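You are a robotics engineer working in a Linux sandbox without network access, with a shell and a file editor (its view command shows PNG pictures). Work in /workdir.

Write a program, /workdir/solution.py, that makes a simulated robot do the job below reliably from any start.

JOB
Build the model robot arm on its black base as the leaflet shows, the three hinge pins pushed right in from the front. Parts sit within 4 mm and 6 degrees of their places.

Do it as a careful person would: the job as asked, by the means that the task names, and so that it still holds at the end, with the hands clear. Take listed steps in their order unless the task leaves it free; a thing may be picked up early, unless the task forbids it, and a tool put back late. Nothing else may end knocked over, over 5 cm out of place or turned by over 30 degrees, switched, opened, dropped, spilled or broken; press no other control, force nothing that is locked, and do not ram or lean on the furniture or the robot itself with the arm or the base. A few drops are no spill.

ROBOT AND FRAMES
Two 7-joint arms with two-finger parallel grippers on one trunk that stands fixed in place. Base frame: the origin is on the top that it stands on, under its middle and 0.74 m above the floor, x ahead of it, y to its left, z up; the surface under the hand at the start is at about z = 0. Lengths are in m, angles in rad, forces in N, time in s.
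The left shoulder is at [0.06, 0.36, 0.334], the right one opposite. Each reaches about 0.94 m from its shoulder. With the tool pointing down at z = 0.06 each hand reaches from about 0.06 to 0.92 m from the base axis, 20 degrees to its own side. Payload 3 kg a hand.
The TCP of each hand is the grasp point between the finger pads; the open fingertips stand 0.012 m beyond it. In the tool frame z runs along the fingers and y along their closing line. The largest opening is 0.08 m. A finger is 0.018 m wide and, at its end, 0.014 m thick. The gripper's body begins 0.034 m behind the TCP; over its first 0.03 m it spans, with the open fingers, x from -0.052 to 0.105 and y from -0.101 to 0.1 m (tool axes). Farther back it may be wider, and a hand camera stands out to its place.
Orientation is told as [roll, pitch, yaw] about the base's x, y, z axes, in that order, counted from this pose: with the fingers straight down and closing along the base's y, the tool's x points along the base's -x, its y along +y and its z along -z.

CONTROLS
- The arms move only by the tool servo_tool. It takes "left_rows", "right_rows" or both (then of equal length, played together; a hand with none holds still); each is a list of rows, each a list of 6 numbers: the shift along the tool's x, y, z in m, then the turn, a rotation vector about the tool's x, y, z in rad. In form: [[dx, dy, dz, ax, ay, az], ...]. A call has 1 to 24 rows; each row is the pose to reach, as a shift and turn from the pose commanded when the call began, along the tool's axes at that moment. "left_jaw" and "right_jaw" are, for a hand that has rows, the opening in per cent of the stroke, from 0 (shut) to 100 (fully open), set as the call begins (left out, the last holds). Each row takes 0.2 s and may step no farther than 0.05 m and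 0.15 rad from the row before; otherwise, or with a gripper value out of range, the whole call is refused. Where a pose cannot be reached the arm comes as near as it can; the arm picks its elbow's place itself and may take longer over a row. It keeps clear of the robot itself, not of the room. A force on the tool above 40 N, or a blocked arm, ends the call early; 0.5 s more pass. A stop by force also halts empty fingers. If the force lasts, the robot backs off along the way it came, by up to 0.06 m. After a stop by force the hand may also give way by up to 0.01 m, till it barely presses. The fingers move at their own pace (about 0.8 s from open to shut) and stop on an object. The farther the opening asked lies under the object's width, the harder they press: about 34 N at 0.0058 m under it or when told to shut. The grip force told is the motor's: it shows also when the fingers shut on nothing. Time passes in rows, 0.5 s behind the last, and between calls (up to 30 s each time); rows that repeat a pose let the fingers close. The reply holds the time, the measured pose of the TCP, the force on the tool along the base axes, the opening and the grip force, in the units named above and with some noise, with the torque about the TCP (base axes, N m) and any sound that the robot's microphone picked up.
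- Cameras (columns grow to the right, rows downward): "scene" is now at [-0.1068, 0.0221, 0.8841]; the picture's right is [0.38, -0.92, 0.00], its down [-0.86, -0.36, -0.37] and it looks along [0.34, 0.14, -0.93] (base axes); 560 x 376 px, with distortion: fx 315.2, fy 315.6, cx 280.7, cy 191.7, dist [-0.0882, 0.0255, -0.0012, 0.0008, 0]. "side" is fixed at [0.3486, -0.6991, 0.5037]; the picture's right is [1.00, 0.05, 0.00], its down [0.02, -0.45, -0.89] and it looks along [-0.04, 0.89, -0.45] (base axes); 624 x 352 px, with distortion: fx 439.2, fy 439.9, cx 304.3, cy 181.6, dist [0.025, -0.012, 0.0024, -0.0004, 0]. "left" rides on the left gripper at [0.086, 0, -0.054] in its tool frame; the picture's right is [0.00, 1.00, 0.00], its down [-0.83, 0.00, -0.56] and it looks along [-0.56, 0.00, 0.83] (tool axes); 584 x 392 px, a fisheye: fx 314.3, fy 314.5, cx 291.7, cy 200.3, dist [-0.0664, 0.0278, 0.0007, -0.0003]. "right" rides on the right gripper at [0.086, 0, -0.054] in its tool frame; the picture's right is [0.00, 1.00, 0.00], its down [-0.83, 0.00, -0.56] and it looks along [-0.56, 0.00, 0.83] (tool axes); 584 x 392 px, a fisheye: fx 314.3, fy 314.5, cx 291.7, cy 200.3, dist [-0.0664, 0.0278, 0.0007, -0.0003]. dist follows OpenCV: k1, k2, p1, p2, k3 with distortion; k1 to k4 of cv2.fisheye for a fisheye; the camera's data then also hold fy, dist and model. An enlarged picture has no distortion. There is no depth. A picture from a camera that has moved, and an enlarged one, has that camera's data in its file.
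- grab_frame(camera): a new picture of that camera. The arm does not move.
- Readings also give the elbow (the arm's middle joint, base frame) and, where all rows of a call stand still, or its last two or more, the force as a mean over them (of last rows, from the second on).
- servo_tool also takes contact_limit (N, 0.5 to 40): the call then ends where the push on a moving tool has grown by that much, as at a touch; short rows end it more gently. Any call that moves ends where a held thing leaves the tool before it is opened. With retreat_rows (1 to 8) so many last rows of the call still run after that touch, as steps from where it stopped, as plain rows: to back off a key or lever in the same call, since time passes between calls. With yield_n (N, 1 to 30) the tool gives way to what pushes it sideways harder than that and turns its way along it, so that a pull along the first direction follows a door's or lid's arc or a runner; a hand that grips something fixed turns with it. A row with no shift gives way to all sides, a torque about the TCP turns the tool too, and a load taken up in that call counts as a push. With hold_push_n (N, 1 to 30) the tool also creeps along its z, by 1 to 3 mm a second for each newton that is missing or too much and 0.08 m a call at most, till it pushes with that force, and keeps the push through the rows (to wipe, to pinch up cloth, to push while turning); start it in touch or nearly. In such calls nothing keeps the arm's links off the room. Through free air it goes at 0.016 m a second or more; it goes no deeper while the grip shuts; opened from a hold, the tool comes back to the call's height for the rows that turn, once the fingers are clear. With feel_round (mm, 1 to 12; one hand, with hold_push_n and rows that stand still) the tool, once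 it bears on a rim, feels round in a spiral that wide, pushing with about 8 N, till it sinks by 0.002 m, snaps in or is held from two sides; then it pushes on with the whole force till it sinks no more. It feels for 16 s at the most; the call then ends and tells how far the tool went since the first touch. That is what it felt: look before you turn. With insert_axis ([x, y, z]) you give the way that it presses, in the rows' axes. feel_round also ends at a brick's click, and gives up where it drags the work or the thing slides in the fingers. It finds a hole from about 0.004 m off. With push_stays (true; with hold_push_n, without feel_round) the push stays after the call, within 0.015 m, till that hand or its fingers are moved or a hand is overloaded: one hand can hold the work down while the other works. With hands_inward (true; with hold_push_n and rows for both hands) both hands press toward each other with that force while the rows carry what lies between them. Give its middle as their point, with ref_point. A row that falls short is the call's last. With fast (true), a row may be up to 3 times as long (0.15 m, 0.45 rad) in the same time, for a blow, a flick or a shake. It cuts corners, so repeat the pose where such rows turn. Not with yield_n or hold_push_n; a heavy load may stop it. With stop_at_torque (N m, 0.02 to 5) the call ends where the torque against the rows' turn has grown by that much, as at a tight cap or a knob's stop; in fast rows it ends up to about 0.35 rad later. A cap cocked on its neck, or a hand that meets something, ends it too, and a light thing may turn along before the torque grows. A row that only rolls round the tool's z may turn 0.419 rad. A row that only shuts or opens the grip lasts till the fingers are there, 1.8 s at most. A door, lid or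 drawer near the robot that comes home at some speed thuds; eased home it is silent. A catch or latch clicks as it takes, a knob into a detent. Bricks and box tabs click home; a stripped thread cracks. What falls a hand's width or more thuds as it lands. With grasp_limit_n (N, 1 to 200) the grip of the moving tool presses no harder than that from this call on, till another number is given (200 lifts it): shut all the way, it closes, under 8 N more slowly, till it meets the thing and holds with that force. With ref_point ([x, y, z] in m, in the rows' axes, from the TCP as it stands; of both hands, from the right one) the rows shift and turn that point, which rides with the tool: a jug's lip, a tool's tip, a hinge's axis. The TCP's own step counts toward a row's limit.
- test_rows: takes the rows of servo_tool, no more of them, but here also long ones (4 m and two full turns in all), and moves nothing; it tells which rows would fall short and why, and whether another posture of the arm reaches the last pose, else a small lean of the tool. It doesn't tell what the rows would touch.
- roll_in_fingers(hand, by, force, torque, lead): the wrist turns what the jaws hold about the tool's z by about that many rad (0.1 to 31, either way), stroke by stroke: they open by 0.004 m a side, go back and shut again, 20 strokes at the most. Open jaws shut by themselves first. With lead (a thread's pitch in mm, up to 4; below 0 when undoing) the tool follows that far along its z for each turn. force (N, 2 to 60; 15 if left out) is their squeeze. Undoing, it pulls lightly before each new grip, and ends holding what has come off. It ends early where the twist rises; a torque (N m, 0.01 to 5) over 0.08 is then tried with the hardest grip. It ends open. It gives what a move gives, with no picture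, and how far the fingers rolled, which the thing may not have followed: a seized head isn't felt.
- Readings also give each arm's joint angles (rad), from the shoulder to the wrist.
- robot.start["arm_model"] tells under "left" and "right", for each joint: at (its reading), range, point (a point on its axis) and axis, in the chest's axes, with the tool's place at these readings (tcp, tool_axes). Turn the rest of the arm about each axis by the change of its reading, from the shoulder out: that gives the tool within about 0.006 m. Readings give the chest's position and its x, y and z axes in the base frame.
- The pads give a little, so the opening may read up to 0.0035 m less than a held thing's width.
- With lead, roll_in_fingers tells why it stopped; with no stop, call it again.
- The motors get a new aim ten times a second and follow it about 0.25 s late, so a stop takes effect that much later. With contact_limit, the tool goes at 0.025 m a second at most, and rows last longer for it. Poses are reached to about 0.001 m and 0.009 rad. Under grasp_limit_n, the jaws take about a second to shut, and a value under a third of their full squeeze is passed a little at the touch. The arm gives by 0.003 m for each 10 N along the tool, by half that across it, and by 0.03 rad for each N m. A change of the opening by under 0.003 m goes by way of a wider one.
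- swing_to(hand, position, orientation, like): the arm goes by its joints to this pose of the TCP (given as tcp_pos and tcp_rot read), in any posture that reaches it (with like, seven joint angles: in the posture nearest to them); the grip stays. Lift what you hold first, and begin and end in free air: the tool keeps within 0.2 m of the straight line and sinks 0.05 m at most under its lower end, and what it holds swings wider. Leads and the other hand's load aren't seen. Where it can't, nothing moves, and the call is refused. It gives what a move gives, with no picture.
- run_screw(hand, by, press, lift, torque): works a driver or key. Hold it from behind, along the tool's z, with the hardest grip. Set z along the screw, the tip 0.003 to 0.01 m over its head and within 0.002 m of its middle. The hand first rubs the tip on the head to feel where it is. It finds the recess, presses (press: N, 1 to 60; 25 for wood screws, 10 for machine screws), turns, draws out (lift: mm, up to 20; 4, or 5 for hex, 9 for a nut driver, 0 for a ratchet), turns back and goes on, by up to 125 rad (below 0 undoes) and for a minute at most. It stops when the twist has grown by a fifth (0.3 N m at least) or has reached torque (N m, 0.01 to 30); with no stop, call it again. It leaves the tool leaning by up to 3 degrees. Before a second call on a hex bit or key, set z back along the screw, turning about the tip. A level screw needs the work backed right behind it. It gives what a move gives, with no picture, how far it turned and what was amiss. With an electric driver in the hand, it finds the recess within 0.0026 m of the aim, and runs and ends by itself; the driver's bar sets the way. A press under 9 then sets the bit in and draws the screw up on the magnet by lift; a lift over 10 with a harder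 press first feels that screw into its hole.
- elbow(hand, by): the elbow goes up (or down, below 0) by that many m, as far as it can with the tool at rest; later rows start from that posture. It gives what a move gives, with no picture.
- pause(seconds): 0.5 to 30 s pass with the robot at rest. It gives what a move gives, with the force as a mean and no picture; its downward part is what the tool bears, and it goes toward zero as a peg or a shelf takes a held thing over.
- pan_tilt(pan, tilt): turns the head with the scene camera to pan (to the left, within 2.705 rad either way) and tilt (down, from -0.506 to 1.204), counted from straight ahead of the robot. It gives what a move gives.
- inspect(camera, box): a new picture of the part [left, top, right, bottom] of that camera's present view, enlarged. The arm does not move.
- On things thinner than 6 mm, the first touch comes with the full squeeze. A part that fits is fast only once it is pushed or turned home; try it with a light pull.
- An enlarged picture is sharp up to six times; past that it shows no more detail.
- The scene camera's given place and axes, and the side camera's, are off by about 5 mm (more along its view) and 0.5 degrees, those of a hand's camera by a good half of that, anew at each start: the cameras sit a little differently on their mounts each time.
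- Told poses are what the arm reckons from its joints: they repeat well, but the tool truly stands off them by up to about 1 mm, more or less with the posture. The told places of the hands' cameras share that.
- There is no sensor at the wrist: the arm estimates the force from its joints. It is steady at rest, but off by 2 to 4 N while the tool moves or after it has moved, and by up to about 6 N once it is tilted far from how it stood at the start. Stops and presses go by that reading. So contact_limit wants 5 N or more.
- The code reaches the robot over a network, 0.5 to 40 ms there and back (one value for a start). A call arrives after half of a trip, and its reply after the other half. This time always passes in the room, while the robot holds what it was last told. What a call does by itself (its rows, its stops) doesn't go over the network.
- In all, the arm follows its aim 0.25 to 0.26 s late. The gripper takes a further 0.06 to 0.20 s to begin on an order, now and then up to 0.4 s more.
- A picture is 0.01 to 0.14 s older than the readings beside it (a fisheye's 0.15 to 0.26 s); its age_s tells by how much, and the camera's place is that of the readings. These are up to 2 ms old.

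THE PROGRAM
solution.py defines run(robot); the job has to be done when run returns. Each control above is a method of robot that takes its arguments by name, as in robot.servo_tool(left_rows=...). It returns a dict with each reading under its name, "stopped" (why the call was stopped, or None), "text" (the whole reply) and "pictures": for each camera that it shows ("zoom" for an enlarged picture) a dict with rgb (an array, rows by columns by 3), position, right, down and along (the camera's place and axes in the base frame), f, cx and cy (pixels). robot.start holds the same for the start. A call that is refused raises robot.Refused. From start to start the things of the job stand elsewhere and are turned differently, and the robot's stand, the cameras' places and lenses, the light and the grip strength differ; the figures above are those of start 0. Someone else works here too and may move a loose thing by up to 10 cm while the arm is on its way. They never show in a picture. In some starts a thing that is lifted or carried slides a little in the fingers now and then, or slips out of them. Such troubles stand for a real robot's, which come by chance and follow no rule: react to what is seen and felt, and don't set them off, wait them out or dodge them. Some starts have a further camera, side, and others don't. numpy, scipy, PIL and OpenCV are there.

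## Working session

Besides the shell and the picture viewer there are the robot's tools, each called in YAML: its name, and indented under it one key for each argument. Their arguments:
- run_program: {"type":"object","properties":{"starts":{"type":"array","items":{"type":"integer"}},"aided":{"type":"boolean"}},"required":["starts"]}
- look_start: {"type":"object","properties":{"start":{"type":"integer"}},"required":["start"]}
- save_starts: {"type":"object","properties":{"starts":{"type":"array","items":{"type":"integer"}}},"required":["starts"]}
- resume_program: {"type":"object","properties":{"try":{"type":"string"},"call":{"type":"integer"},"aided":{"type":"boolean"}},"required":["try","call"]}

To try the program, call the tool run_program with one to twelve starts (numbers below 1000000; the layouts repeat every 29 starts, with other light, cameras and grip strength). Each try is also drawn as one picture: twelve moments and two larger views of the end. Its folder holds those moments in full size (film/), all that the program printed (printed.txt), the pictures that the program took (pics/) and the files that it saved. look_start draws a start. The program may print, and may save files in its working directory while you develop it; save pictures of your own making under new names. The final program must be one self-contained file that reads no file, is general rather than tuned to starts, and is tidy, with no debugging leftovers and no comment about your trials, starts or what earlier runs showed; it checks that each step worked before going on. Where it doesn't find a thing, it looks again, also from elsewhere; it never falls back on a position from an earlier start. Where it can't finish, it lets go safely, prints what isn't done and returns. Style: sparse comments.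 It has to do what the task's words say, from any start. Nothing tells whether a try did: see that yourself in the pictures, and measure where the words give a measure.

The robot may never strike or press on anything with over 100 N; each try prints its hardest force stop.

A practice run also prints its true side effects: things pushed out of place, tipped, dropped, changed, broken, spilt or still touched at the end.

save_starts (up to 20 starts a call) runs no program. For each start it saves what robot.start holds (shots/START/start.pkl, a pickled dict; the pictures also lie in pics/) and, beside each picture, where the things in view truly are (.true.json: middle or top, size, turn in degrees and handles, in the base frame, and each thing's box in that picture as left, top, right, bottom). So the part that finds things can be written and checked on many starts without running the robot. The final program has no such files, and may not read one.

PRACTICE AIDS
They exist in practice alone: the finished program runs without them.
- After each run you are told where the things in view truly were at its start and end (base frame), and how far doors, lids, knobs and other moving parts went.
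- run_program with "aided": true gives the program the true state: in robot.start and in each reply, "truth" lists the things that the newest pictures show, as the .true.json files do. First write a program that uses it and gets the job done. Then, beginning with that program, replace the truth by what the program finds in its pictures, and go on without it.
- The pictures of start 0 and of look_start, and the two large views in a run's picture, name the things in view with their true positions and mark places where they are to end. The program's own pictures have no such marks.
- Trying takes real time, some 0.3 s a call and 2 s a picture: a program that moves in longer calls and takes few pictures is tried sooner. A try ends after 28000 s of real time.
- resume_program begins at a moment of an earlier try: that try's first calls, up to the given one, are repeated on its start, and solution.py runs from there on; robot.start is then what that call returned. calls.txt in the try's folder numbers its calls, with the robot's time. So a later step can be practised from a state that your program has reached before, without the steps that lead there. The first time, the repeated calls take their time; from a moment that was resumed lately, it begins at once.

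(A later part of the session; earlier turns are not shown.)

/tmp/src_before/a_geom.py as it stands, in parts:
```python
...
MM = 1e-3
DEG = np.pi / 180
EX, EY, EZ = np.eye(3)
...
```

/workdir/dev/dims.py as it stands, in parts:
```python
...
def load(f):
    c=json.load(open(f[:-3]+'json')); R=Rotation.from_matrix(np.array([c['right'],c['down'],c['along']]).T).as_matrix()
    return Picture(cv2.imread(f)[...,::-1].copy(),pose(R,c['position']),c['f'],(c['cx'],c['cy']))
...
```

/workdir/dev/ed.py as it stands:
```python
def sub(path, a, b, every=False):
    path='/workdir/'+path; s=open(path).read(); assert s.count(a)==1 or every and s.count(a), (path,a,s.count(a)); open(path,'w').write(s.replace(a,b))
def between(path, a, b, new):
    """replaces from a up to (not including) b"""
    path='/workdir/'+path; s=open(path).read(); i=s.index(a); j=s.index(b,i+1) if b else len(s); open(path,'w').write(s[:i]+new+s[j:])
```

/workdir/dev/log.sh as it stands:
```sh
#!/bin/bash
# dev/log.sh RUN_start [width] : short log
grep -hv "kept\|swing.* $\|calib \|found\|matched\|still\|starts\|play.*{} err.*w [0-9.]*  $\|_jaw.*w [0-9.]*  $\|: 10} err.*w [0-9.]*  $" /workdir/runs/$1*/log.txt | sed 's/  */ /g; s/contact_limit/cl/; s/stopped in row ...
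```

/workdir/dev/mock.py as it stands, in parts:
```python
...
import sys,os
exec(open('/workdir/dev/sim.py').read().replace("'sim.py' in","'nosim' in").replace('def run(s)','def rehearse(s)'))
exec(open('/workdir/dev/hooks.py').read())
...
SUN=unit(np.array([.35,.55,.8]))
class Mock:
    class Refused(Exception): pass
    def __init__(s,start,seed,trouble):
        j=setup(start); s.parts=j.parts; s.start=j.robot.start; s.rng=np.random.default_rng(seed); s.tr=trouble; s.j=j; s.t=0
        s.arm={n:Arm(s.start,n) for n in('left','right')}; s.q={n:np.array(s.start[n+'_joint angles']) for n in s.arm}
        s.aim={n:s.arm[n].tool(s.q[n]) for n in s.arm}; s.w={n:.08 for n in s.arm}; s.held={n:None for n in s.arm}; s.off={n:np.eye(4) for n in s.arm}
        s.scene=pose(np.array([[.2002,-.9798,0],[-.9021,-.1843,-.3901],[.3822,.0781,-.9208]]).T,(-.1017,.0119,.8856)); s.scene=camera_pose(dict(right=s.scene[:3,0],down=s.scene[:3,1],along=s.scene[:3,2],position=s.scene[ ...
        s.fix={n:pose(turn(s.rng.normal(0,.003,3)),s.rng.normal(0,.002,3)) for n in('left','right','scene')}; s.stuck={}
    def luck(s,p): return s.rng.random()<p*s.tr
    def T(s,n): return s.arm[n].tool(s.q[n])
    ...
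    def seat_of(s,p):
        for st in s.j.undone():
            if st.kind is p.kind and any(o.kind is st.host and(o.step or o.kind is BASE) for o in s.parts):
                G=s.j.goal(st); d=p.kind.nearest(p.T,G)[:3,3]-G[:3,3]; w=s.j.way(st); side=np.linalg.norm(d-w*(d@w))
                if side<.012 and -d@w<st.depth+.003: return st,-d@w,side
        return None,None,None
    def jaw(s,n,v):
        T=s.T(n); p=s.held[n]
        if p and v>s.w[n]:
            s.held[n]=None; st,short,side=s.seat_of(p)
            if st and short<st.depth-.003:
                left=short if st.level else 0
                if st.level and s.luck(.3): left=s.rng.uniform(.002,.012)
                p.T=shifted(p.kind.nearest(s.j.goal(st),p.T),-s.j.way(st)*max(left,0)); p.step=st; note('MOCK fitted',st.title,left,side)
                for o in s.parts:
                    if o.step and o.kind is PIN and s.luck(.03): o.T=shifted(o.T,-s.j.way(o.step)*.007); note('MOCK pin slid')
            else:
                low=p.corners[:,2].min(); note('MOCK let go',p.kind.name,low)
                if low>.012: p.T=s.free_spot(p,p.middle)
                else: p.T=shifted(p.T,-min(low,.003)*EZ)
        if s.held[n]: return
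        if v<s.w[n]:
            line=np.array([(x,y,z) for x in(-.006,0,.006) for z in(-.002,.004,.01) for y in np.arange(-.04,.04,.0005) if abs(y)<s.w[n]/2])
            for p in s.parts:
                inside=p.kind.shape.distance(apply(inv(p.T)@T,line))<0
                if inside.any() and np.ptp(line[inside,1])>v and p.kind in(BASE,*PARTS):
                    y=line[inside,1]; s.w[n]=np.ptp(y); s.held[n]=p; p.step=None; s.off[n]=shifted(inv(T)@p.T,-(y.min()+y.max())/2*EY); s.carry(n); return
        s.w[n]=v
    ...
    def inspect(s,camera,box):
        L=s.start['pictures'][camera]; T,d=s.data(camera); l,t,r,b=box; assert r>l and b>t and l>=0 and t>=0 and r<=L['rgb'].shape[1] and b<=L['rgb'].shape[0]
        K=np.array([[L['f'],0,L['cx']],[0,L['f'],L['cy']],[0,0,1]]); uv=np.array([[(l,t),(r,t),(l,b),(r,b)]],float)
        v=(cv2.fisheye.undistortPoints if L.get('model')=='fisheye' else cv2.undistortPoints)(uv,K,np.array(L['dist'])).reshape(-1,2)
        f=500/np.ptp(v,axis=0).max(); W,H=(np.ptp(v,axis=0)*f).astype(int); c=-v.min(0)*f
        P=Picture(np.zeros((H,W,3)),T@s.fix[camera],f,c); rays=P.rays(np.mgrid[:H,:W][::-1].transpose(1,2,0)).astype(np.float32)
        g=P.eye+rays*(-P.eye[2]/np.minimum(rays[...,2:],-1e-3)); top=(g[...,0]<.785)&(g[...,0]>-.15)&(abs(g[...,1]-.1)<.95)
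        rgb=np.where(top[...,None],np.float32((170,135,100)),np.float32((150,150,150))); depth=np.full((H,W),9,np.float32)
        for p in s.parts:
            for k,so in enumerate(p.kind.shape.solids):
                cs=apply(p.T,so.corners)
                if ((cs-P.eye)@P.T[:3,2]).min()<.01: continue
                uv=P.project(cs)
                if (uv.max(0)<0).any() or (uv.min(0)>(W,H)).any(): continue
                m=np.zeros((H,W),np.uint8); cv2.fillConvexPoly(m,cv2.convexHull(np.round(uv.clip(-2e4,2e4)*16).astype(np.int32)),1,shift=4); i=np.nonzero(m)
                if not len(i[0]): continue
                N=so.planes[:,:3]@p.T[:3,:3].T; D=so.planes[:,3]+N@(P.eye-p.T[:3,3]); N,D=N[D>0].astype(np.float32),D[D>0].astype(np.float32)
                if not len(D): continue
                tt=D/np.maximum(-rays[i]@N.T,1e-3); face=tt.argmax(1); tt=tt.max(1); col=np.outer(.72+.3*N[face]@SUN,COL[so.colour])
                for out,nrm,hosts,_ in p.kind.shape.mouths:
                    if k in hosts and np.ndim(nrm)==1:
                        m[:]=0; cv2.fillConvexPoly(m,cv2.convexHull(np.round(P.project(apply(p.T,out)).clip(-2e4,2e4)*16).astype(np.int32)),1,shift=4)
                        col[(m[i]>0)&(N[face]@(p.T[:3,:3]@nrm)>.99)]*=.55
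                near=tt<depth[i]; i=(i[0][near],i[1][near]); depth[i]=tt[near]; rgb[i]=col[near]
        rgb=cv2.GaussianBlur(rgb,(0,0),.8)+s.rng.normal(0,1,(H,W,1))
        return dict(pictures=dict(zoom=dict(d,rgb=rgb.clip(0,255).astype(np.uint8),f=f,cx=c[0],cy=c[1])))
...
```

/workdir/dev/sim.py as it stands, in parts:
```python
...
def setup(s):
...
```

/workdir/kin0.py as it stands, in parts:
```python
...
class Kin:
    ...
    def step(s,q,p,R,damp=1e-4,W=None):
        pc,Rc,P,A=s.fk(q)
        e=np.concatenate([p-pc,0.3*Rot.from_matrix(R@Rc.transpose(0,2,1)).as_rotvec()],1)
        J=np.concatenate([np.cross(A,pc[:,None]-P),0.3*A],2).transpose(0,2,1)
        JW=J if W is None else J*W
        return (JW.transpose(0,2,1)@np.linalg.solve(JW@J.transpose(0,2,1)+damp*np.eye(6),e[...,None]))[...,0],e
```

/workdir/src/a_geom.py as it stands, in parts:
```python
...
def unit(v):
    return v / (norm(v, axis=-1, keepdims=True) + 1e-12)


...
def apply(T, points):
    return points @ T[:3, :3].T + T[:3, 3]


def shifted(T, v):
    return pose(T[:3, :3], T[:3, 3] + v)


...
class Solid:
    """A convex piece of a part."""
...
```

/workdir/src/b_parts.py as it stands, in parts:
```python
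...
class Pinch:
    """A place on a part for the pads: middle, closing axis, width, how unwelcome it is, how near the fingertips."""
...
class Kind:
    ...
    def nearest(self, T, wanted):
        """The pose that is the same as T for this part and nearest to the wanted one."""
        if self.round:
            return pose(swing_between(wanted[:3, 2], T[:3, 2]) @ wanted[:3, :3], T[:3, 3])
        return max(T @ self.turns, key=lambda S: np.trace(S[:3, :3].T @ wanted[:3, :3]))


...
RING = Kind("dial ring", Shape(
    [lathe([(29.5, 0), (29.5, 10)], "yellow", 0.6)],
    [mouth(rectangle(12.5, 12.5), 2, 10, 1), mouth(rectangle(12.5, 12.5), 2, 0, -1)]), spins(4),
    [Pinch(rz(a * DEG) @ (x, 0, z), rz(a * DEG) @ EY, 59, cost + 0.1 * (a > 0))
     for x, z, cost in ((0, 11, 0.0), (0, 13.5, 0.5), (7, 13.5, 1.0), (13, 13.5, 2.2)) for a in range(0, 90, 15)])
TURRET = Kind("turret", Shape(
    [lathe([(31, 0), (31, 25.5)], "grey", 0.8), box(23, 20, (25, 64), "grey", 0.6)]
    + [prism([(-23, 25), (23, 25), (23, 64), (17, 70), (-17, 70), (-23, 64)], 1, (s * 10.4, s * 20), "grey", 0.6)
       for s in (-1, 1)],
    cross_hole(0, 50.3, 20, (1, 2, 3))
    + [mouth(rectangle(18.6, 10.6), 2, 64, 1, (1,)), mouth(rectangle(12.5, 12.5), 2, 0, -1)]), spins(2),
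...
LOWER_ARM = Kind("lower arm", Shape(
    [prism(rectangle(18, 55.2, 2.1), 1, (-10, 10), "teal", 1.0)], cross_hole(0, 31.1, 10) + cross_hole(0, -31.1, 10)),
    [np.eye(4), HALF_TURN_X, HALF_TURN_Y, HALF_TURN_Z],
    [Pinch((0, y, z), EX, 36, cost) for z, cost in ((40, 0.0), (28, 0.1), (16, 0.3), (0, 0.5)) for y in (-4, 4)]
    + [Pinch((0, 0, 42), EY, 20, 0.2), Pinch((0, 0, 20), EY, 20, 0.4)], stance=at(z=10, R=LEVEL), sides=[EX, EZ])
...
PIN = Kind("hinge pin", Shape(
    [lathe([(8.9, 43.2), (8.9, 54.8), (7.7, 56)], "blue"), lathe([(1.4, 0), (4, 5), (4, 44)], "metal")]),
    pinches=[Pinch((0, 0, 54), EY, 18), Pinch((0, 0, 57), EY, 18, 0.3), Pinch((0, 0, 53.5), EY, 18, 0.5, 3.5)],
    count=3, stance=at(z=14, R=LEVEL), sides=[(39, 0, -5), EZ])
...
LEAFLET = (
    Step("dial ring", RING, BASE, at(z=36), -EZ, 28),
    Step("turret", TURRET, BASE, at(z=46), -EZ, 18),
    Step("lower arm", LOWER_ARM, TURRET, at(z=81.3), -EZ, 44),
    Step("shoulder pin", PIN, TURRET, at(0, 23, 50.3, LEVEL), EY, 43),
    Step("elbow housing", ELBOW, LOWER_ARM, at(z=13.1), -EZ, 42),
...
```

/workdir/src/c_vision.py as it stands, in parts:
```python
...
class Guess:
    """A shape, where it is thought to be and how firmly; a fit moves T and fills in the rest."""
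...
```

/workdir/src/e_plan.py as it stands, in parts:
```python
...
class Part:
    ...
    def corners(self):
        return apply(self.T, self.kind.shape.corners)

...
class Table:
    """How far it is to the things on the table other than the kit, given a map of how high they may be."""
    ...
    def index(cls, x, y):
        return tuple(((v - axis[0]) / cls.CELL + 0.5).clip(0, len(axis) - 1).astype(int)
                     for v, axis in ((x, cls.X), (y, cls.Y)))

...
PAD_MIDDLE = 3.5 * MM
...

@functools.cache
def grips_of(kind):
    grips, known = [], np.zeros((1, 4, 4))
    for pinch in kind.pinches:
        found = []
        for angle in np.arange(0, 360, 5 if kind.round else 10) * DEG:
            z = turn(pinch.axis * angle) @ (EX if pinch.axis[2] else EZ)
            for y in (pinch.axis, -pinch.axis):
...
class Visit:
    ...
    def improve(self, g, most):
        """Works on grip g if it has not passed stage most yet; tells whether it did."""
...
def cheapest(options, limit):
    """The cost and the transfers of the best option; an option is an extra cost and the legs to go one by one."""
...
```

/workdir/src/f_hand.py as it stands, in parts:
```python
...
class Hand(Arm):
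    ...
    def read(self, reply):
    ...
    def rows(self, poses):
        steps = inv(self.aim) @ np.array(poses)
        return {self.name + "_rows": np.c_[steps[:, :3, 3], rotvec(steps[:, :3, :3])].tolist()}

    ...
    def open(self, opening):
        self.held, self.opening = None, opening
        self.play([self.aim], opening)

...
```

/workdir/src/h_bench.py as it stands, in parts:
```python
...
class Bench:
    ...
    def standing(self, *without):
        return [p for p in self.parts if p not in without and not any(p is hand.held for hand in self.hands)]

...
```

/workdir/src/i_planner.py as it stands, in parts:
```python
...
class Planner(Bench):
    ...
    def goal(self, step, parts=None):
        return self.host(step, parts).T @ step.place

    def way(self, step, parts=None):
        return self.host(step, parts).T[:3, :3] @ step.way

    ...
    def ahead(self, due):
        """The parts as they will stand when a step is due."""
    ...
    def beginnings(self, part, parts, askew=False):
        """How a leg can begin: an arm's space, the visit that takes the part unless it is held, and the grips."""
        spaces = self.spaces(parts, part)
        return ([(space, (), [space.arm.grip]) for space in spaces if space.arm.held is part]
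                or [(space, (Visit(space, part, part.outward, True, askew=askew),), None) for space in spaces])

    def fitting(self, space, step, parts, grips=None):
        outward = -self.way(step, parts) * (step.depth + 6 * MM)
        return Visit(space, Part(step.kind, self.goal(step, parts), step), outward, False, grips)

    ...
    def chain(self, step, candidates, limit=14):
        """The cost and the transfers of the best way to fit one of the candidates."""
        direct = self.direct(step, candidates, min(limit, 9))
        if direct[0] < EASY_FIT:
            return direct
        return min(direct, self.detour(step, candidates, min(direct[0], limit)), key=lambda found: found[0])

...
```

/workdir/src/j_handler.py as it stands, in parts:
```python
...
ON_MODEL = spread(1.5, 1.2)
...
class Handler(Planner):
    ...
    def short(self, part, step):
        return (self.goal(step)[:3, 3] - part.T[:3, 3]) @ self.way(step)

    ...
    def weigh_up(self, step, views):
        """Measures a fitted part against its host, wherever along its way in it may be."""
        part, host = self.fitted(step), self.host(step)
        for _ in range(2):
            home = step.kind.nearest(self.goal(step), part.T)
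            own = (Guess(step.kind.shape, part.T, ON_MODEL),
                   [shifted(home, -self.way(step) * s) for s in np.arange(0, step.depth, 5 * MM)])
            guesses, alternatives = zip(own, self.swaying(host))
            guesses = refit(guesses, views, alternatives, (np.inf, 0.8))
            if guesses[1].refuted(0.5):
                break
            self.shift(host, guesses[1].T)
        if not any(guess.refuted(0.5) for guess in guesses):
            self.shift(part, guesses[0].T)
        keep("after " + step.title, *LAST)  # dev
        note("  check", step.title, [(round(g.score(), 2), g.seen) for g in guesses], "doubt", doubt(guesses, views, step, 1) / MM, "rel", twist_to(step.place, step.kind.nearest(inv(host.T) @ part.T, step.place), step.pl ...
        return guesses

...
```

```bash
cd /workdir && dev/log.sh m1_0 150 | grep -A26 -m1 "STEP elbow housing"; echo; dev/log.sh m3_1 150 | grep -A22 -m1 "STEP shoulder pin"; dev/log.sh m3_1 150 | grep -B14 -A6 -m1 "no way to fit"
```

```text
 59/1.0 STEP elbow housing | elbow housing left fit [ 0.0 0. -1. ] [-0. 0. -1.] skew 0.000 [ 0.3 -0. 0.1]
 59/1.0 spot 0.943 280 [ 0.6 2.4 -0.2 1.4 3.5 7.7]
 59/1.0 spot 0.952 292 [-0.0 -0.0 -0.0 1.4 1.0 0.0]
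 60/1.0 align [(0.98, 237)] held [-0.0 0.1 0.2 0.6 4.6 1.3 ] host [] wrong [ 0.1 -0.1 0.1]
 60/1.0 align [(0.98, 221), (0.0, 0)] held [-0.0 0.0 0.0 -0.3 -1.2 -0.6] host [ 0. 0. 0. -0. 0. -0.] wrong [ 0.3 0. -0. ]
 61/1.0 vantage right 4.519
 61/1.0 align [(0.97, 506), (0.94, 107)] held [-0.1 0.0 0.0 1.5 -1.0 1.0] host [ 0.4 -0.2 0.4 -6.8 -18.6 -2.8] wrong [ 0.8 -0.2 0.5]
 63/1.1 vantage right 2.209
 63/1.1 align [(0.97, 809), (0.95, 274)] held [-0.0 0.1 0.1 0.1 0.2 1.2] host [-0.0 -0.1 0.5 0.8 -4.6 -2.2] wrong [0.2 0. 0.6]
 63/1.1 doubt 0.523
 63/1.1 play left 19 {'cl': 5} err [ 0. -0. 0. -0. -0. 0.] F [0 0 0] w 0.040 
 63/1.1 short -1.500 given 0.000 push 0.000 wrong [0.2 0. 0.6]
 63/1.1 MOCK fitted elbow housing 0 0.000
 65/1.1 check elbow housing [(0.15, 341), (0.97, 147)] doubt 2.690 rel [ 0. 0.3 -1.5 0. 0. 0. ] wrong [ -0.3 0.3 -114.7]
 66/1.1 vantage left 5.742
 66/1.1 check elbow housing [(0.09, 264), (0.93, 81)] doubt 2.294 rel [ 0. 0.3 -1.5 0. 0. 0. ] wrong [ 0.6 -0.9 -115. ]
 66/1.1 MISHAP the elbow housing is not where it should be
 76/1.3 survey 2 8 lacking ['elbow housing']
 76/1.3 MISHAP no way to fit the elbow housing
 85/1.4 survey 3 8 lacking ['elbow housing']
 85/1.4 MISHAP no way to fit the elbow housing
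 94/1.6 survey 4 8 lacking ['elbow housing']
 94/1.6 MISHAP no way to fit the elbow housing
104/1.7 survey 5 8 lacking ['elbow housing']
104/1.7 MISHAP no way to fit the elbow housing
113/1.9 survey 6 8 lacking ['elbow housing']
113/1.9 MISHAP no way to fit the elbow housing

 79/1.3 STEP shoulder pin | hinge pin left fit [ 0.2 -0.1 -0.9] [ 0.3 0.6 -0.6] skew 0.000 [0.2 0.0 0.1 ]
 80/1.3 spot 0.979 140 [ 0.2 -1.9 -0.4 0.2 0.5 -4.3]
 80/1.3 spot 0.962 136 [ 0. -0.0 -0.2 -0.0 -0. -0.0]
 80/1.4 MOCK slid
 80/1.4 align [(0.97, 144)] held [-1.4 -0.0 2.3 -0.2 18.4 -0.0] host [] wrong [-0. 0.1 0. ]
 81/1.4 align [(0.94, 143), (0.96, 217)] held [-0.0 -0.0 0.1 0.1 4.9 -1.0] host [-0.3 0.1 -0.7 2.4 1.8 2.8] wrong [-0.3 -0.1 -0.1]
 82/1.4 vantage right 1.983
 82/1.4 align [(0.95, 282), (0.94, 429)] held [-0.0 -0.0 0.0 -0.0 -0.0 -1.3] host [-0.2 0.3 -0.8 1.3 1.0 0.7] wrong [-0.2 0. -0.2]
 82/1.4 doubt 0.498
 82/1.4 play left 7 {'cl': 5} err [-0. 0. 0. 0. 0. -0.] F [0 0 0] w 0.017 
 82/1.4 align [(0.94, 180), (0.97, 428)] held [ 0.1 0.0 -0.0 -0.3 -0.4 -0.4] host [ 0.0 0.0 0.1 1.1 -0.4 -0.9 ] wrong [-0.3 0.1 -0.1]
 82/1.4 short 28.416 given 0.004 push 0.000 wrong [-0.3 0.1 -0.1]
 82/1.4 play left 7 {'cl': 5} err [-0. 0. 0. 0. -0. -0.] F [0 0 0] w 0.017 
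 82/1.4 align [(0.92, 73), (0.97, 442)] held [-0.1 -0. 0. 0.1 0.5 -0.8] host [ 0.0 -0. 0.0 -0.2 -3.4 -0.5] wrong [-0.1 0. -0.1]
 82/1.4 short 11.518 given -0.013 push 0.000 wrong [-0.1 0. -0.1]
 82/1.4 play left 6 {'cl': 5} err [-0. 0. 0. -0. 0. 0.] F [0 0 0] w 0.017 
 83/1.4 align [(0.87, 25), (0.98, 468)] held [-0.0 0.0 0.0 -0.5 -2.0 1.6] host [0.0 0.0 0.0 0.8 1.8 0.4] wrong [ 0. -0. 0.1]
 83/1.4 short -1.314 given 0.119 push 0.000 wrong [ 0. -0. 0.1]
 83/1.4 MOCK let go hinge pin 0.088
 84/1.4 check shoulder pin [(0.06, 69), (0.97, 505)] doubt 2.166 rel [-0.0 1.3 -0.1 -3.5 0. 1.9] wrong [-107. 50.5 -87.4]
 85/1.4 vantage left 5.486
 86/1.5 check shoulder pin [(0.11, 87), (0.98, 283)] doubt 2.585 rel [-0.0 1.3 -0.1 -3.5 0. 1.9] wrong [-107. 50.5 -87.4]
 86/1.5 MISHAP the hinge pin is not where it should be
160/2.7 STEP shoulder pin | hinge pin right fit [-0.1 0.3 -0.9] [ 0.3 0.4 -0.8] skew 0.000 [0.2 0.0 0.1 ]
164/2.8 spot 0.943 177 [ 1.0 0.3 -1.0 0.8 0.3 -3.0]
164/2.8 spot 0.955 179 [-0.0 0.0 -1.1 0.6 0.2 0.5]
165/2.8 MOCK slid
165/2.8 align [(0.99, 141)] held [ -5.6 -0.0 1.3 -0.8 -91.8 2.2 ] host [] wrong [ 0.1 0.1 -0.2]
178/3.0 STEP shoulder pin | hinge pin right aside [ 0.1 0.2 -0.9] [ 0.1 0.2 -0.9] skew 0.000 [0.4 0.3 0.0]
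179/3.0 align [(0.96, 142)] held [-0.1 0.0 0.1 0.6 -1.9 -1.3 ] host [] wrong [ 0.1 0.2 -0.1]
179/3.0 play right 6 {'cl': 5} err [-0. -0. 1.5 0. 0. 0. ] F [0 0 0] w 0.017 touch 
179/3.0 MOCK let go hinge pin -0.001
179/3.0 spot 0.987 159 [ 0.0 -0.0 -0.2 -0.2 0.1 -0.3]
190/3.2 plan shoulder pin 12.000 inf 0
211/3.6 plan shoulder pin 4.000 inf 0
233/3.9 plan shoulder pin -4.000 inf 0
255/4.3 plan shoulder pin -10.000 inf 0
267/4.5 MISHAP no way to fit the shoulder pin
268/4.5 survey 7 1 lacking []
279/4.7 plan shoulder pin 12.000 inf 0
300/5.0 plan shoulder pin 4.000 inf 0
321/5.4 plan shoulder pin -4.000 inf 0
342/5.7 plan shoulder pin -10.000 inf 0
352/5.9 MISHAP no way to fit the shoulder pin
```

```bash
cd /workdir && python - <<'EOF'
exec(open('/workdir/dev/ed.py').read())
sub('dev/mock.py','p.T=shifted(p.kind.nearest(s.j.goal(st),p.T),-s.j.way','p.T=shifted(s.j.goal(st),-s.j.way')
EOF
cat > /tmp/t1.py <<'EOF'
exec(open('/workdir/dev/sim.py').read().replace("'sim.py' in","'nosim' in"))
j=setup(3)
h,_=pickle.load(open('/workdir/runs/m3_1/map.pkl','rb')); j.table=Table(h)
ps=pickle.load(open('/workdir/runs/m3_1/survey7.pkl','rb'))['parts']; j.parts=[Part(NAMES[n],T) for n,T in ps]
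for p in j.parts:
    if p.kind in (RING,TURRET,LOWER_ARM): p.step=next(s for s in LEAFLET if s.kind is p.kind)
for p in j.parts:
    if p.kind is PIN:
        print(p.middle,p.T[:3,2],p.corners[:,2].min())
        for sp,take,_ in j.beginnings(p,j.standing(),True):
            c,t=cheapest([(0,[take])],14); print(sp.arm.name,c,np.isfinite(take[0].least).sum(),len(take[0].least),t and t[0].grip.T[:3,2:].T)
        print(j.chain(LEAFLET[3],[p])[0])
EOF
export OMP_NUM_THREADS=1 OPENBLAS_NUM_THREADS=1; (timeout 500 python dev/mock.py 1 0 0 2>&1 | tail -12) & timeout 300 python /tmp/t1.py; wait
```

```text
[ 0.228 -0.25   0.014] [-0.913  0.407  0.004] 0.005087138615343368
left 1.7937060890433614 39 151 [[ 0.766  0.     0.643]
 [-0.003  0.     0.055]]
right 2.6116149345609494 13 151 [[ 0.766  0.     0.643]
 [-0.003  0.     0.055]]
inf
[ 0.248 -0.204  0.014] [-0.924  0.382  0.001] 0.005054295206651918
left 0.023714660854195713 151 151 [[ 1.     0.     0.   ]
 [-0.004  0.     0.054]]
right 0.7092238842505847 141 151 [[ 0.985  0.     0.174]
 [-0.003  0.     0.053]]
2.5131960954128436
[0.48  0.36  0.007] [-0.496 -0.859  0.128] -0.00022502053430563038
left 0.3491875508940544 147 151 [[ 0.996  0.    -0.087]
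 [-0.003  0.     0.054]]
right 0.7288049661118623 86 151 [[ 0.966  0.    -0.259]
 [-0.007  0.     0.055]]
inf
Trying again: the right hand did not get through: touch
Trying again: the right hand did not get through: touch
Trying again: the right hand did not get through: touch
Not done: base motor
Not done: shelf motor
Not done: top motor
Not done: forearm
Not done: wrist housing
Not done: wrist pin
Not done: tool flange
Not done: stylus
1 0 truth: ['base motor', 'shelf motor', 'top motor', 'forearm', 'wrist housing', 'wrist pin', 'tool flange', 'stylus'] 94s
```

```bash
cd /workdir && cat >> /tmp/t1.py <<'EOF'
p=[p for p in j.parts if p.kind is PIN][2]
st=LEAFLET[3]; parts=j.ahead(st)
for sp,take,_ in j.beginnings(p,parts):
    put=j.fitting(sp,st,parts)
    for v in (take[0],put):
        for g in range(len(v.grips)):
            while v.improve(g,2): pass
    for g,gr in enumerate(put.grips):
        if np.isfinite(put.least[g]): print(sp.arm.name,gr.T[:3,2],gr.T[:3,3],gr.T[:3,0],'%.1f %.1f'%(put.least[g],take[0].least[g]))
EOF
export OMP_NUM_THREADS=1 OPENBLAS_NUM_THREADS=1; timeout 300 python /tmp/t1.py | tail -n +19 | head -40;  dev/log.sh m1_0 150 | grep -B8 -A8 -m1 "MISHAP"
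```

```text
left [ 0.174  0.    -0.985] [-0.001  0.     0.057] [-0.985  0.    -0.174] 2.9 inf
left [ 0.174  0.    -0.985] [-0.001  0.     0.057] [ 0.985 -0.     0.174] 4.1 inf
left [ 0.087  0.    -0.996] [-0.     0.     0.057] [-0.996  0.    -0.087] 2.9 inf
left [ 0.087  0.    -0.996] [-0.     0.     0.057] [ 0.996 -0.     0.087] 3.3 inf
left [ 0.  0. -1.] [-0.     0.     0.058] [-1.  0. -0.] 3.4 inf
left [ 0.966  0.    -0.259] [-0.003  0.     0.058] [-0.259  0.    -0.966] 1.0 inf
left [ 0.966  0.    -0.259] [-0.003  0.     0.058] [ 0.259 -0.     0.966] 1.5 inf
left [ 0.94   0.    -0.342] [-0.003  0.     0.058] [-0.342  0.    -0.94 ] 0.8 inf
left [ 0.94   0.    -0.342] [-0.003  0.     0.058] [ 0.342 -0.     0.94 ] 1.2 inf
left [ 0.906  0.    -0.423] [-0.003  0.     0.058] [-0.423  0.    -0.906] 0.7 inf
left [ 0.906  0.    -0.423] [-0.003  0.     0.058] [ 0.423 -0.     0.906] 1.5 inf
left [ 0.866  0.    -0.5  ] [-0.003  0.     0.059] [-0.5    0.    -0.866] 1.5 inf
left [ 0.866  0.    -0.5  ] [-0.003  0.     0.059] [ 0.5   -0.     0.866] 2.0 inf
left [ 0.819  0.    -0.574] [-0.003  0.     0.059] [ 0.574 -0.     0.819] 2.6 inf
left [ 0.707  0.    -0.707] [-0.002  0.     0.059] [-0.707  0.    -0.707] 3.0 inf
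left [ 0.707  0.    -0.707] [-0.002  0.     0.059] [ 0.707 -0.     0.707] 2.2 inf
left [ 0.574  0.    -0.819] [-0.002  0.     0.06 ] [-0.819  0.    -0.574] 2.4 inf
left [ 0.574  0.    -0.819] [-0.002  0.     0.06 ] [ 0.819 -0.     0.574] 2.5 inf
left [ 0.5    0.    -0.866] [-0.002  0.     0.06 ] [-0.866  0.    -0.5  ] 2.1 inf
left [ 0.5    0.    -0.866] [-0.002  0.     0.06 ] [ 0.866 -0.     0.5  ] 1.9 inf
left [ 0.423  0.    -0.906] [-0.001  0.     0.06 ] [-0.906  0.    -0.423] 2.0 inf
left [ 0.423  0.    -0.906] [-0.001  0.     0.06 ] [ 0.906 -0.     0.423] 2.1 inf
left [ 0.259  0.    -0.966] [-0.001  0.     0.06 ] [-0.966  0.    -0.259] 2.3 inf
left [ 0.259  0.    -0.966] [-0.001  0.     0.06 ] [ 0.966 -0.     0.259] 3.2 inf
left [ 0.174  0.    -0.985] [-0.001  0.     0.06 ] [-0.985  0.    -0.174] 2.5 inf
left [ 0.174  0.    -0.985] [-0.001  0.     0.06 ] [ 0.985 -0.     0.174] 4.2 inf
left [ 0.087  0.    -0.996] [-0.    0.    0.06] [-0.996  0.    -0.087] 3.0 inf
left [ 0.087  0.    -0.996] [-0.    0.    0.06] [ 0.996 -0.     0.087] 3.2 inf
left [ 0.  0. -1.] [-0.     0.     0.061] [-1.  0. -0.] 3.2 inf
right [ 0.966  0.    -0.259] [-0.003  0.     0.058] [-0.259  0.    -0.966] 1.2 inf
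right [ 0.966  0.    -0.259] [-0.003  0.     0.058] [ 0.259 -0.     0.966] 1.4 inf
right [ 0.94   0.    -0.342] [-0.003  0.     0.058] [-0.342  0.    -0.94 ] 1.0 inf
right [ 0.94   0.    -0.342] [-0.003  0.     0.058] [ 0.342 -0.     0.94 ] 1.3 inf
right [ 0.906  0.    -0.423] [-0.003  0.     0.058] [-0.423  0.    -0.906] 0.8 inf
right [ 0.906  0.    -0.423] [-0.003  0.     0.058] [ 0.423 -0.     0.906] 1.0 inf
right [ 0.866  0.    -0.5  ] [-0.003  0.     0.059] [-0.5    0.    -0.866] 1.5 inf
right [ 0.866  0.    -0.5  ] [-0.003  0.     0.059] [ 0.5   -0.     0.866] 1.5 inf
right [ 0.707  0.    -0.707] [-0.002  0.     0.059] [-0.707  0.    -0.707] 1.5 inf
 74/1.2 check elbow pin [(0.97, 113), (0.9, 796)] doubt 0.756 rel [-1.2 -0.1 0.6 10.2 0. 18.3] wrong [-0.8 -0.1 -0.4]
 74/1.2 plan base motor 12.000 1.031 1
 74/1.2 STEP base motor | axis motor left fit [-0.0 -0.5 -0.8] [-0.5 -0.0 -0.8] skew 0.000 [0.3 0. 0.0]
 74/1.2 spot 0.827 270 [-0.4 1.6 -1.6 -0.7 2.6 50.6]
 74/1.2 spot 0.814 274 [ 0.0 -0.7 -0.4 -0.5 1.0 -67.0]
 75/1.3 align [(0.96, 196)] held [ 0.0 0.1 0.1 0.0 -4.3 0.0] host [] wrong [ 0.1 -0.1 0. ]
 75/1.3 MOCK hit -0.161 0.010
 75/1.3 play left 8 {'cl': 10} err [11.8 1.3 1.6 -0.1 1.3 0. ] F [0 0 0] w 0.028 touch 
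 75/1.3 MISHAP the left hand did not get through: touch
 75/1.3 MOCK hit -0.161 0.010
 75/1.3 play left 6 {} err [-27.5 -3.0 -3.9 0.3 -3.0 -0. ] F [0 0 0] w 0.028 touch 
 75/1.3 MISHAP the left hand did not get through: touch
 77/1.3 survey 2 1 lacking []
 77/1.3 STEP base motor | axis motor left fit [-0.5 0.2 -0.8] [-0.5 0.2 -0.8] skew 0.000 [0.3 0. 0.0]
 78/1.3 align [(0.95, 196)] held [-0. 0.0 0.0 0.4 0.4 -0.2] host [] wrong [ 0.1 -0. 0.1]
 78/1.3 MOCK hit -0.160 0.010
 78/1.3 play left 8 {'cl': 10} err [10.9 -4.7 1.6 0.0 -0.1 -0. ] F [0 0 0] w 0.028 touch 
```

```bash
cd /workdir && python - <<'EOF'
exec(open('/workdir/dev/ed.py').read())
sub('dev/mock.py','if side<.012 and -d@w<st.depth+.003','if side<.012 and -.006<-d@w<st.depth+.003')
s=open('/tmp/t1.py').read()
s=s[:s.index("    for g,gr in enumerate(put.grips)")]+'''    rows={}
    for g,gr in enumerate(put.grips):
        k=(round(gr.cost-0.001,0) if 0 else tuple((apply(gr.T,PAD_MIDDLE*EZ)*1e3).round()[[2]]),round(np.linalg.norm((apply(gr.T,PAD_MIDDLE*EZ)*1e3)[:2])>.5))
        rows.setdefault('shallow' if np.linalg.norm(apply(gr.T,PAD_MIDDLE*EZ)[:2])>1e-4 else k[0][0],{}).setdefault(round(np.arcsin(-gr.T[2,2])/DEG),[]).append((put.least[g],take[0].least[g]))
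    for k,r in rows.items(): print(sp.arm.name,k,' '.join('%d:%.1f/%.1f'%(a,*np.min(v,0)) for a,v in r.items()))
'''
open('/tmp/t1.py','w').write(s)
EOF
export OMP_NUM_THREADS=1 OPENBLAS_NUM_THREADS=1; (timeout 500 python dev/mock.py 1 0 0 2>&1 | tail -12) & timeout 300 python /tmp/t1.py | tail -n +19 | head -40; wait
```

```text
Trying again: the wrist housing or its seat does not look as it should
Not done: forearm
Not done: wrist housing
1 0 truth: [] 166sTraceback (most recent call last):
  File "/tmp/t1.py", line 22, in <module>
    k=(round(gr.cost-0.001,0) if 0 else tuple((apply(gr.T,PAD_MIDDLE*EZ)*1e3).round()[[2]]),round(np.linalg.norm((apply(gr.T,PAD_MIDDLE*EZ)*1e3)[:2])>.5))
                                                                                            ~~~~~^^^^^^^^^^^^^^^^^^^^^^^^^^^^^^^^^^^^^^^^^^^^^^^^^^^^^^^^
TypeError: type numpy.bool doesn't define __round__ method
```

```bash
cd /workdir; sed -i '/k=(round(gr.cost/c\        k=[[round(apply(gr.T,PAD_MIDDLE*EZ)[2]*1e3)]]' /tmp/t1.py; export OMP_NUM_THREADS=1 OPENBLAS_NUM_THREADS=1; timeout 300 python /tmp/t1.py | tail -n +19 | head -40; dev/log.sh m1_0 170 | grep -B12 -A3 "MISHAP"; dev/log.sh m1_0 170 | tail -32
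```

```text
left 54 -80:inf/inf -50:inf/inf -45:inf/inf -40:inf/inf -35:inf/inf -30:inf/inf -25:inf/inf -20:inf/inf -15:inf/inf -10:inf/inf -5:inf/inf 0:inf/inf 5:inf/0.2 10:inf/0.3 15:inf/inf 20:inf/inf 25:inf/inf 30:inf/inf 35:inf/inf 40:inf/inf 45:inf/inf 50:inf/inf 55:inf/inf 60:inf/inf 65:inf/inf 70:inf/inf 75:inf/inf 80:2.9/inf 85:2.9/inf 90:3.4/inf
left 57 -80:inf/inf -50:inf/inf -45:inf/inf -40:inf/inf -35:inf/inf -30:inf/inf -25:inf/inf -20:inf/inf -15:inf/inf -5:inf/inf 0:inf/inf 5:inf/0.2 15:1.0/inf 20:0.8/inf 25:0.7/inf 30:1.5/inf 35:2.6/inf 40:inf/inf 45:2.2/inf 50:inf/inf 55:2.4/inf 60:1.9/inf 65:2.0/inf 70:inf/inf 75:2.3/inf 80:2.5/inf 85:3.0/inf 90:3.2/inf
left shallow -80:inf/inf -55:inf/inf -50:inf/inf -45:inf/inf -40:inf/inf -35:inf/inf -30:inf/inf -25:inf/inf -20:inf/0.2 -15:inf/0.1 -10:inf/-0.1 -5:inf/-0.2 0:inf/-0.2 5:inf/-0.2 10:inf/-0.2 15:inf/-0.1 20:inf/-0.0 25:inf/0.1 30:inf/0.2 35:inf/0.5
right 54 -80:inf/inf -50:inf/inf -45:inf/inf -40:inf/inf -35:inf/inf -30:inf/inf -25:inf/inf -20:inf/inf -15:inf/inf -10:inf/inf -5:inf/inf 0:inf/inf 5:inf/inf 10:inf/2.3 15:inf/inf 20:inf/inf 25:inf/inf 30:inf/inf 35:inf/inf 40:inf/inf 45:inf/inf 50:inf/inf 55:inf/inf 60:inf/inf 65:inf/inf 70:inf/inf 75:inf/inf 80:inf/inf 85:inf/inf 90:inf/inf
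right 57 -80:inf/inf -50:inf/inf -45:inf/inf -40:inf/inf -35:inf/inf -30:inf/inf -25:inf/inf -20:inf/inf -15:inf/inf -5:inf/inf 0:inf/inf 5:inf/inf 15:1.2/inf 20:1.0/inf 25:0.8/inf 30:1.5/inf 35:inf/inf 40:inf/inf 45:1.5/inf 50:inf/inf 55:inf/inf 60:inf/inf 65:inf/inf 70:inf/inf 75:inf/inf 80:inf/inf 85:inf/inf 90:inf/inf
right shallow -80:inf/inf -55:inf/inf -50:inf/inf -45:inf/inf -40:inf/inf -35:inf/inf -30:inf/inf -25:inf/inf -20:inf/inf -15:inf/inf -10:inf/inf -5:inf/inf 0:inf/inf 5:inf/inf 10:inf/1.5 15:inf/0.2 20:inf/-0.0 25:inf/-0.0 30:inf/0.1 35:inf/0.3
 95/1.6 align [(0.99, 153), (0.84, 113)] held [ 0.2 0.0 -0.0 -0.1 3.7 -0.2] host [ 1.8 -0.4 1.6 2.1 -3.2 3.3] wrong [1.9 0.6 3.7]
 95/1.6 vantage right 2.033
 96/1.6 align [(0.99, 351), (0.83, 268)] held [ 1.6 0.1 -1.1 2.8 8.5 3.5] host [ 1.0 -0.5 -0.0 9.2 5.6 1.8] wrong [-0. 0.3 0.9]
 97/1.6 vantage right 1.576
 97/1.6 align [(0.99, 550), (0.84, 421)] held [ 1.8 0.1 -1.2 3.1 6.9 5.5] host [ 1.0 -0.6 -0.1 12.8 11.3 0.7] wrong [-0.1 0.2 0.5]
 97/1.6 doubt 0.565
 97/1.6 play left 7 {'cl': 5} err [-0. 0. 0. 0. -0. 0.] F [0 0 0] w 0.040 
 98/1.6 align [(0.98, 320), (0.78, 191)] held [ 0.1 0.0 -0.0 1.9 2.4 -1.0] host [ 0.2 0.1 -0.0 12.7 4.7 1.8] wrong [-0. 0.3 0.5]
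 98/1.6 short 17.671 given 0.294 push 0.000 wrong [-0. 0.3 0.5]
 98/1.6 MOCK hit -0.001 0.000
 98/1.6 play left 8 {'cl': 5} err [-1.5 -0.1 -0. -0. -0. -0. ] F [0 0 0] w 0.040 touch 
 99/1.7 align [(0.94, 243), (0.5, 139)] held [-0.7 0.0 0.2 -0.1 -4.3 -0.9] host [ 3.4 0.3 -0.6 16.3 -2.5 -12.0] wrong [4.2 0.8 0.1]
 99/1.7 MISHAP the wrist housing or its seat does not look as it should
100/1.7 survey 2 1 lacking []
100/1.7 STEP wrist housing | wrist housing left fit [ 0.1 0.0 -0.9] [ 0.1 0.0 -0.9] skew 0.000 [ 0.2 -0.0 0.2 ]
101/1.7 align [(1.0, 220)] held [-1.5 -0.0 1.0 -3.9 -8.3 -3.7 ] host [] wrong [-0.5 0.2 -0.1]
128/2.1 doubt 0.462
128/2.1 play right 24 {'cl': 5} err [-0. 0. 0. -0. -0. 0.] F [0 0 0] w 0.014 
128/2.1 MOCK hit -0.001 0.000
128/2.1 play right 5 {'cl': 5} err [ 0. -0. 0.8 -0. 0. 0. ] F [0 0 0] w 0.014 touch 
128/2.1 short -0.695 given 0.000 push 0.000 wrong [-0.2 0.2 0.3]
128/2.1 MOCK fitted stylus 0 0.000
129/2.2 check stylus [(0.95, 133), (0.97, 309)] doubt 1.953 rel [ 0.0 0.2 -0.0 2.7 -0.6 0. ] wrong [0. 0.1 0. ]
132/2.2 vantage right 3.731
134/2.2 check stylus [(0.94, 210), (0.96, 460)] doubt 1.197 rel [-0.0 0.0 -0.0 0.6 0.5 0. ] wrong [-0. -0. 0.]
134/2.2 REVIEW
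135/2.3 check shoulder pin [(0.89, 82), (0.96, 416)] doubt 2.033 rel [-0.1 -0.0 0.1 -2.4 -0. -1.2 ] wrong [-0.2 0.1 -0.2]
137/2.3 vantage right 2.801
139/2.3 check shoulder pin [(0.9, 94), (0.97, 713)] doubt 0.857 rel [-0.0 -0.0 0.0 -4.9 -0. -1.3] wrong [-0.1 0.1 -0.2]
140/2.3 check elbow pin [(0.88, 83), (0.96, 550)] doubt 1.970 rel [ -0.7 -0.4 2.3 16.6 -0. -13.0] wrong [-1.2 -0.4 -1.7]
142/2.4 vantage right 3.071
144/2.4 check elbow pin [(0.88, 117), (0.96, 842)] doubt 0.842 rel [ 0.0 -0.1 0.0 -8.5 -0. -5.5] wrong [-0.2 -0. -0.2]
144/2.4 check base motor [(0.84, 303), (0.95, 371)] doubt 0.565 rel [-0.1 -0.3 -0.2 -7.5 5.0 0. ] wrong [ 0. -0.3 0.2]
145/2.4 check shelf motor [(0.9, 441), (0.94, 581)] doubt 0.479 rel [ 0.2 0.0 -0.1 -0.1 -1.3 0. ] wrong [0.2 0.1 0.1]
145/2.4 check top motor [(0.9, 353), (0.95, 581)] doubt 0.483 rel [ 0.0 0.0 -0.3 -0.9 -0.8 0. ] wrong [0.1 0.2 0.4]
146/2.4 check forearm [(0.9, 156), (0.94, 582)] doubt 1.283 rel [ 0.6 -0.3 -0.5 -79.5 -13.0 18.1] wrong [ 0.5 -0.1 0.6]
150/2.5 vantage left 2.835
151/2.5 check forearm [(0.85, 265), (0.91, 800)] doubt 0.909 rel [ 0.2 0.3 -0.2 -101.0 -9.4 -1.7 ] wrong [-0. 0.7 0.3]
152/2.5 check wrist housing [(0.98, 437), (0.95, 131)] doubt 0.943 rel [ -0.7 -0.6 0.1 149.5 0.1 1.9] wrong [-0.9 -0.6 -0.2]
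155/2.6 vantage left 2.141
156/2.6 check wrist housing [(0.97, 586), (0.88, 219)] doubt 0.806 rel [ -0.8 -0.5 0.0 112.2 3.6 0.4] wrong [-1.1 -0.5 -0.3]
157/2.6 check wrist pin [(0.95, 89), (0.99, 397)] doubt 1.030 rel [ 0.0 -0.1 -0.0 -4.6 0. 0.8] wrong [ 0. 0.1 -0.2]
159/2.7 vantage right 2.392
161/2.7 check wrist pin [(0.95, 97), (0.99, 559)] doubt 0.758 rel [ 0.0 -0.1 -0.0 -5.2 0. 0.4] wrong [ 0. 0.1 -0.2]
162/2.7 check stylus [(0.95, 146), (0.98, 246)] doubt 1.479 rel [ 0.2 0.0 0.0 0.1 -3.0 0. ] wrong [ 0.1 -0. -0. ]
164/2.7 vantage left 2.827
166/2.8 check stylus [(0.95, 214), (0.98, 323)] doubt 0.854 rel [ 0.0 0.0 0. 0.4 -1.1 0. ] wrong [ 0. -0. -0.]
166/2.8 END rss 472 began 22:22
```

```bash
cd /workdir && python - <<'EOF'
exec(open('/workdir/dev/ed.py').read())
sub('src/b_parts.py','Pinch((0, 0, 53.5), EY, 18, 0.5, 3.5)','Pinch((0, 0, 57), EY, 18, 0.7, 3.5)')
sub('src/j_handler.py','''            own = (Guess(step.kind.shape, part.T, ON_MODEL),
''','''            own = (Guess(step.kind.shape, shifted(home, -self.way(step) * self.short(part, step)), ON_MODEL),
''')
sub('dev/mock.py',"cs=apply(p.T,so.corners)\n","so=soft(so); cs=apply(p.T,so.corners)\n")
sub('dev/mock.py',"class Mock:",'''@functools.cache
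def soft(so):
    if so.bevel<.002: return so
    dirs=unit(np.array([d for d in itertools.product((-1,-.4,0,.4,1),repeat=3) if max(map(abs,d))==1]))
    core=so.corners-np.sign(so.corners-so.middle)*so.bevel
    return Solid((core[:,None]+dirs*so.bevel).reshape(-1,3)/MM,so.colour)
class Mock:''')
EOF
export OMP_NUM_THREADS=1 OPENBLAS_NUM_THREADS=1; (timeout 570 python dev/mock.py 10 2 1 2>&1 | tail -22) & (timeout 570 python dev/mock.py 3 1 1 2>&1 | tail -22); wait
```

```text
10 2 truth: [] 146s
Trying again: the axis motor or its seat does not look as it should
Trying again: the axis motor has left the fingers
Trying again: no way to fit the top motor
Trying again: no way to fit the top motor
Trying again: no way to fit the top motor
Trying again: no way to fit the top motor
Trying again: no way to fit the top motor
Trying again: no way to fit the top motor
Trying again: no way to fit the top motor
Trying again: no way to fit the top motor
Trying again: no way to fit the top motor
Trying again: no way to fit the top motor
Not done: lower arm
Not done: top motor
Not done: forearm
Not done: wrist housing
Not done: wrist pin
Not done: tool flange
Not done: stylus
3 1 truth: ['shoulder pin', 'top motor', 'forearm', 'wrist housing', 'wrist pin', 'tool flange', 'stylus'] 304s
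```

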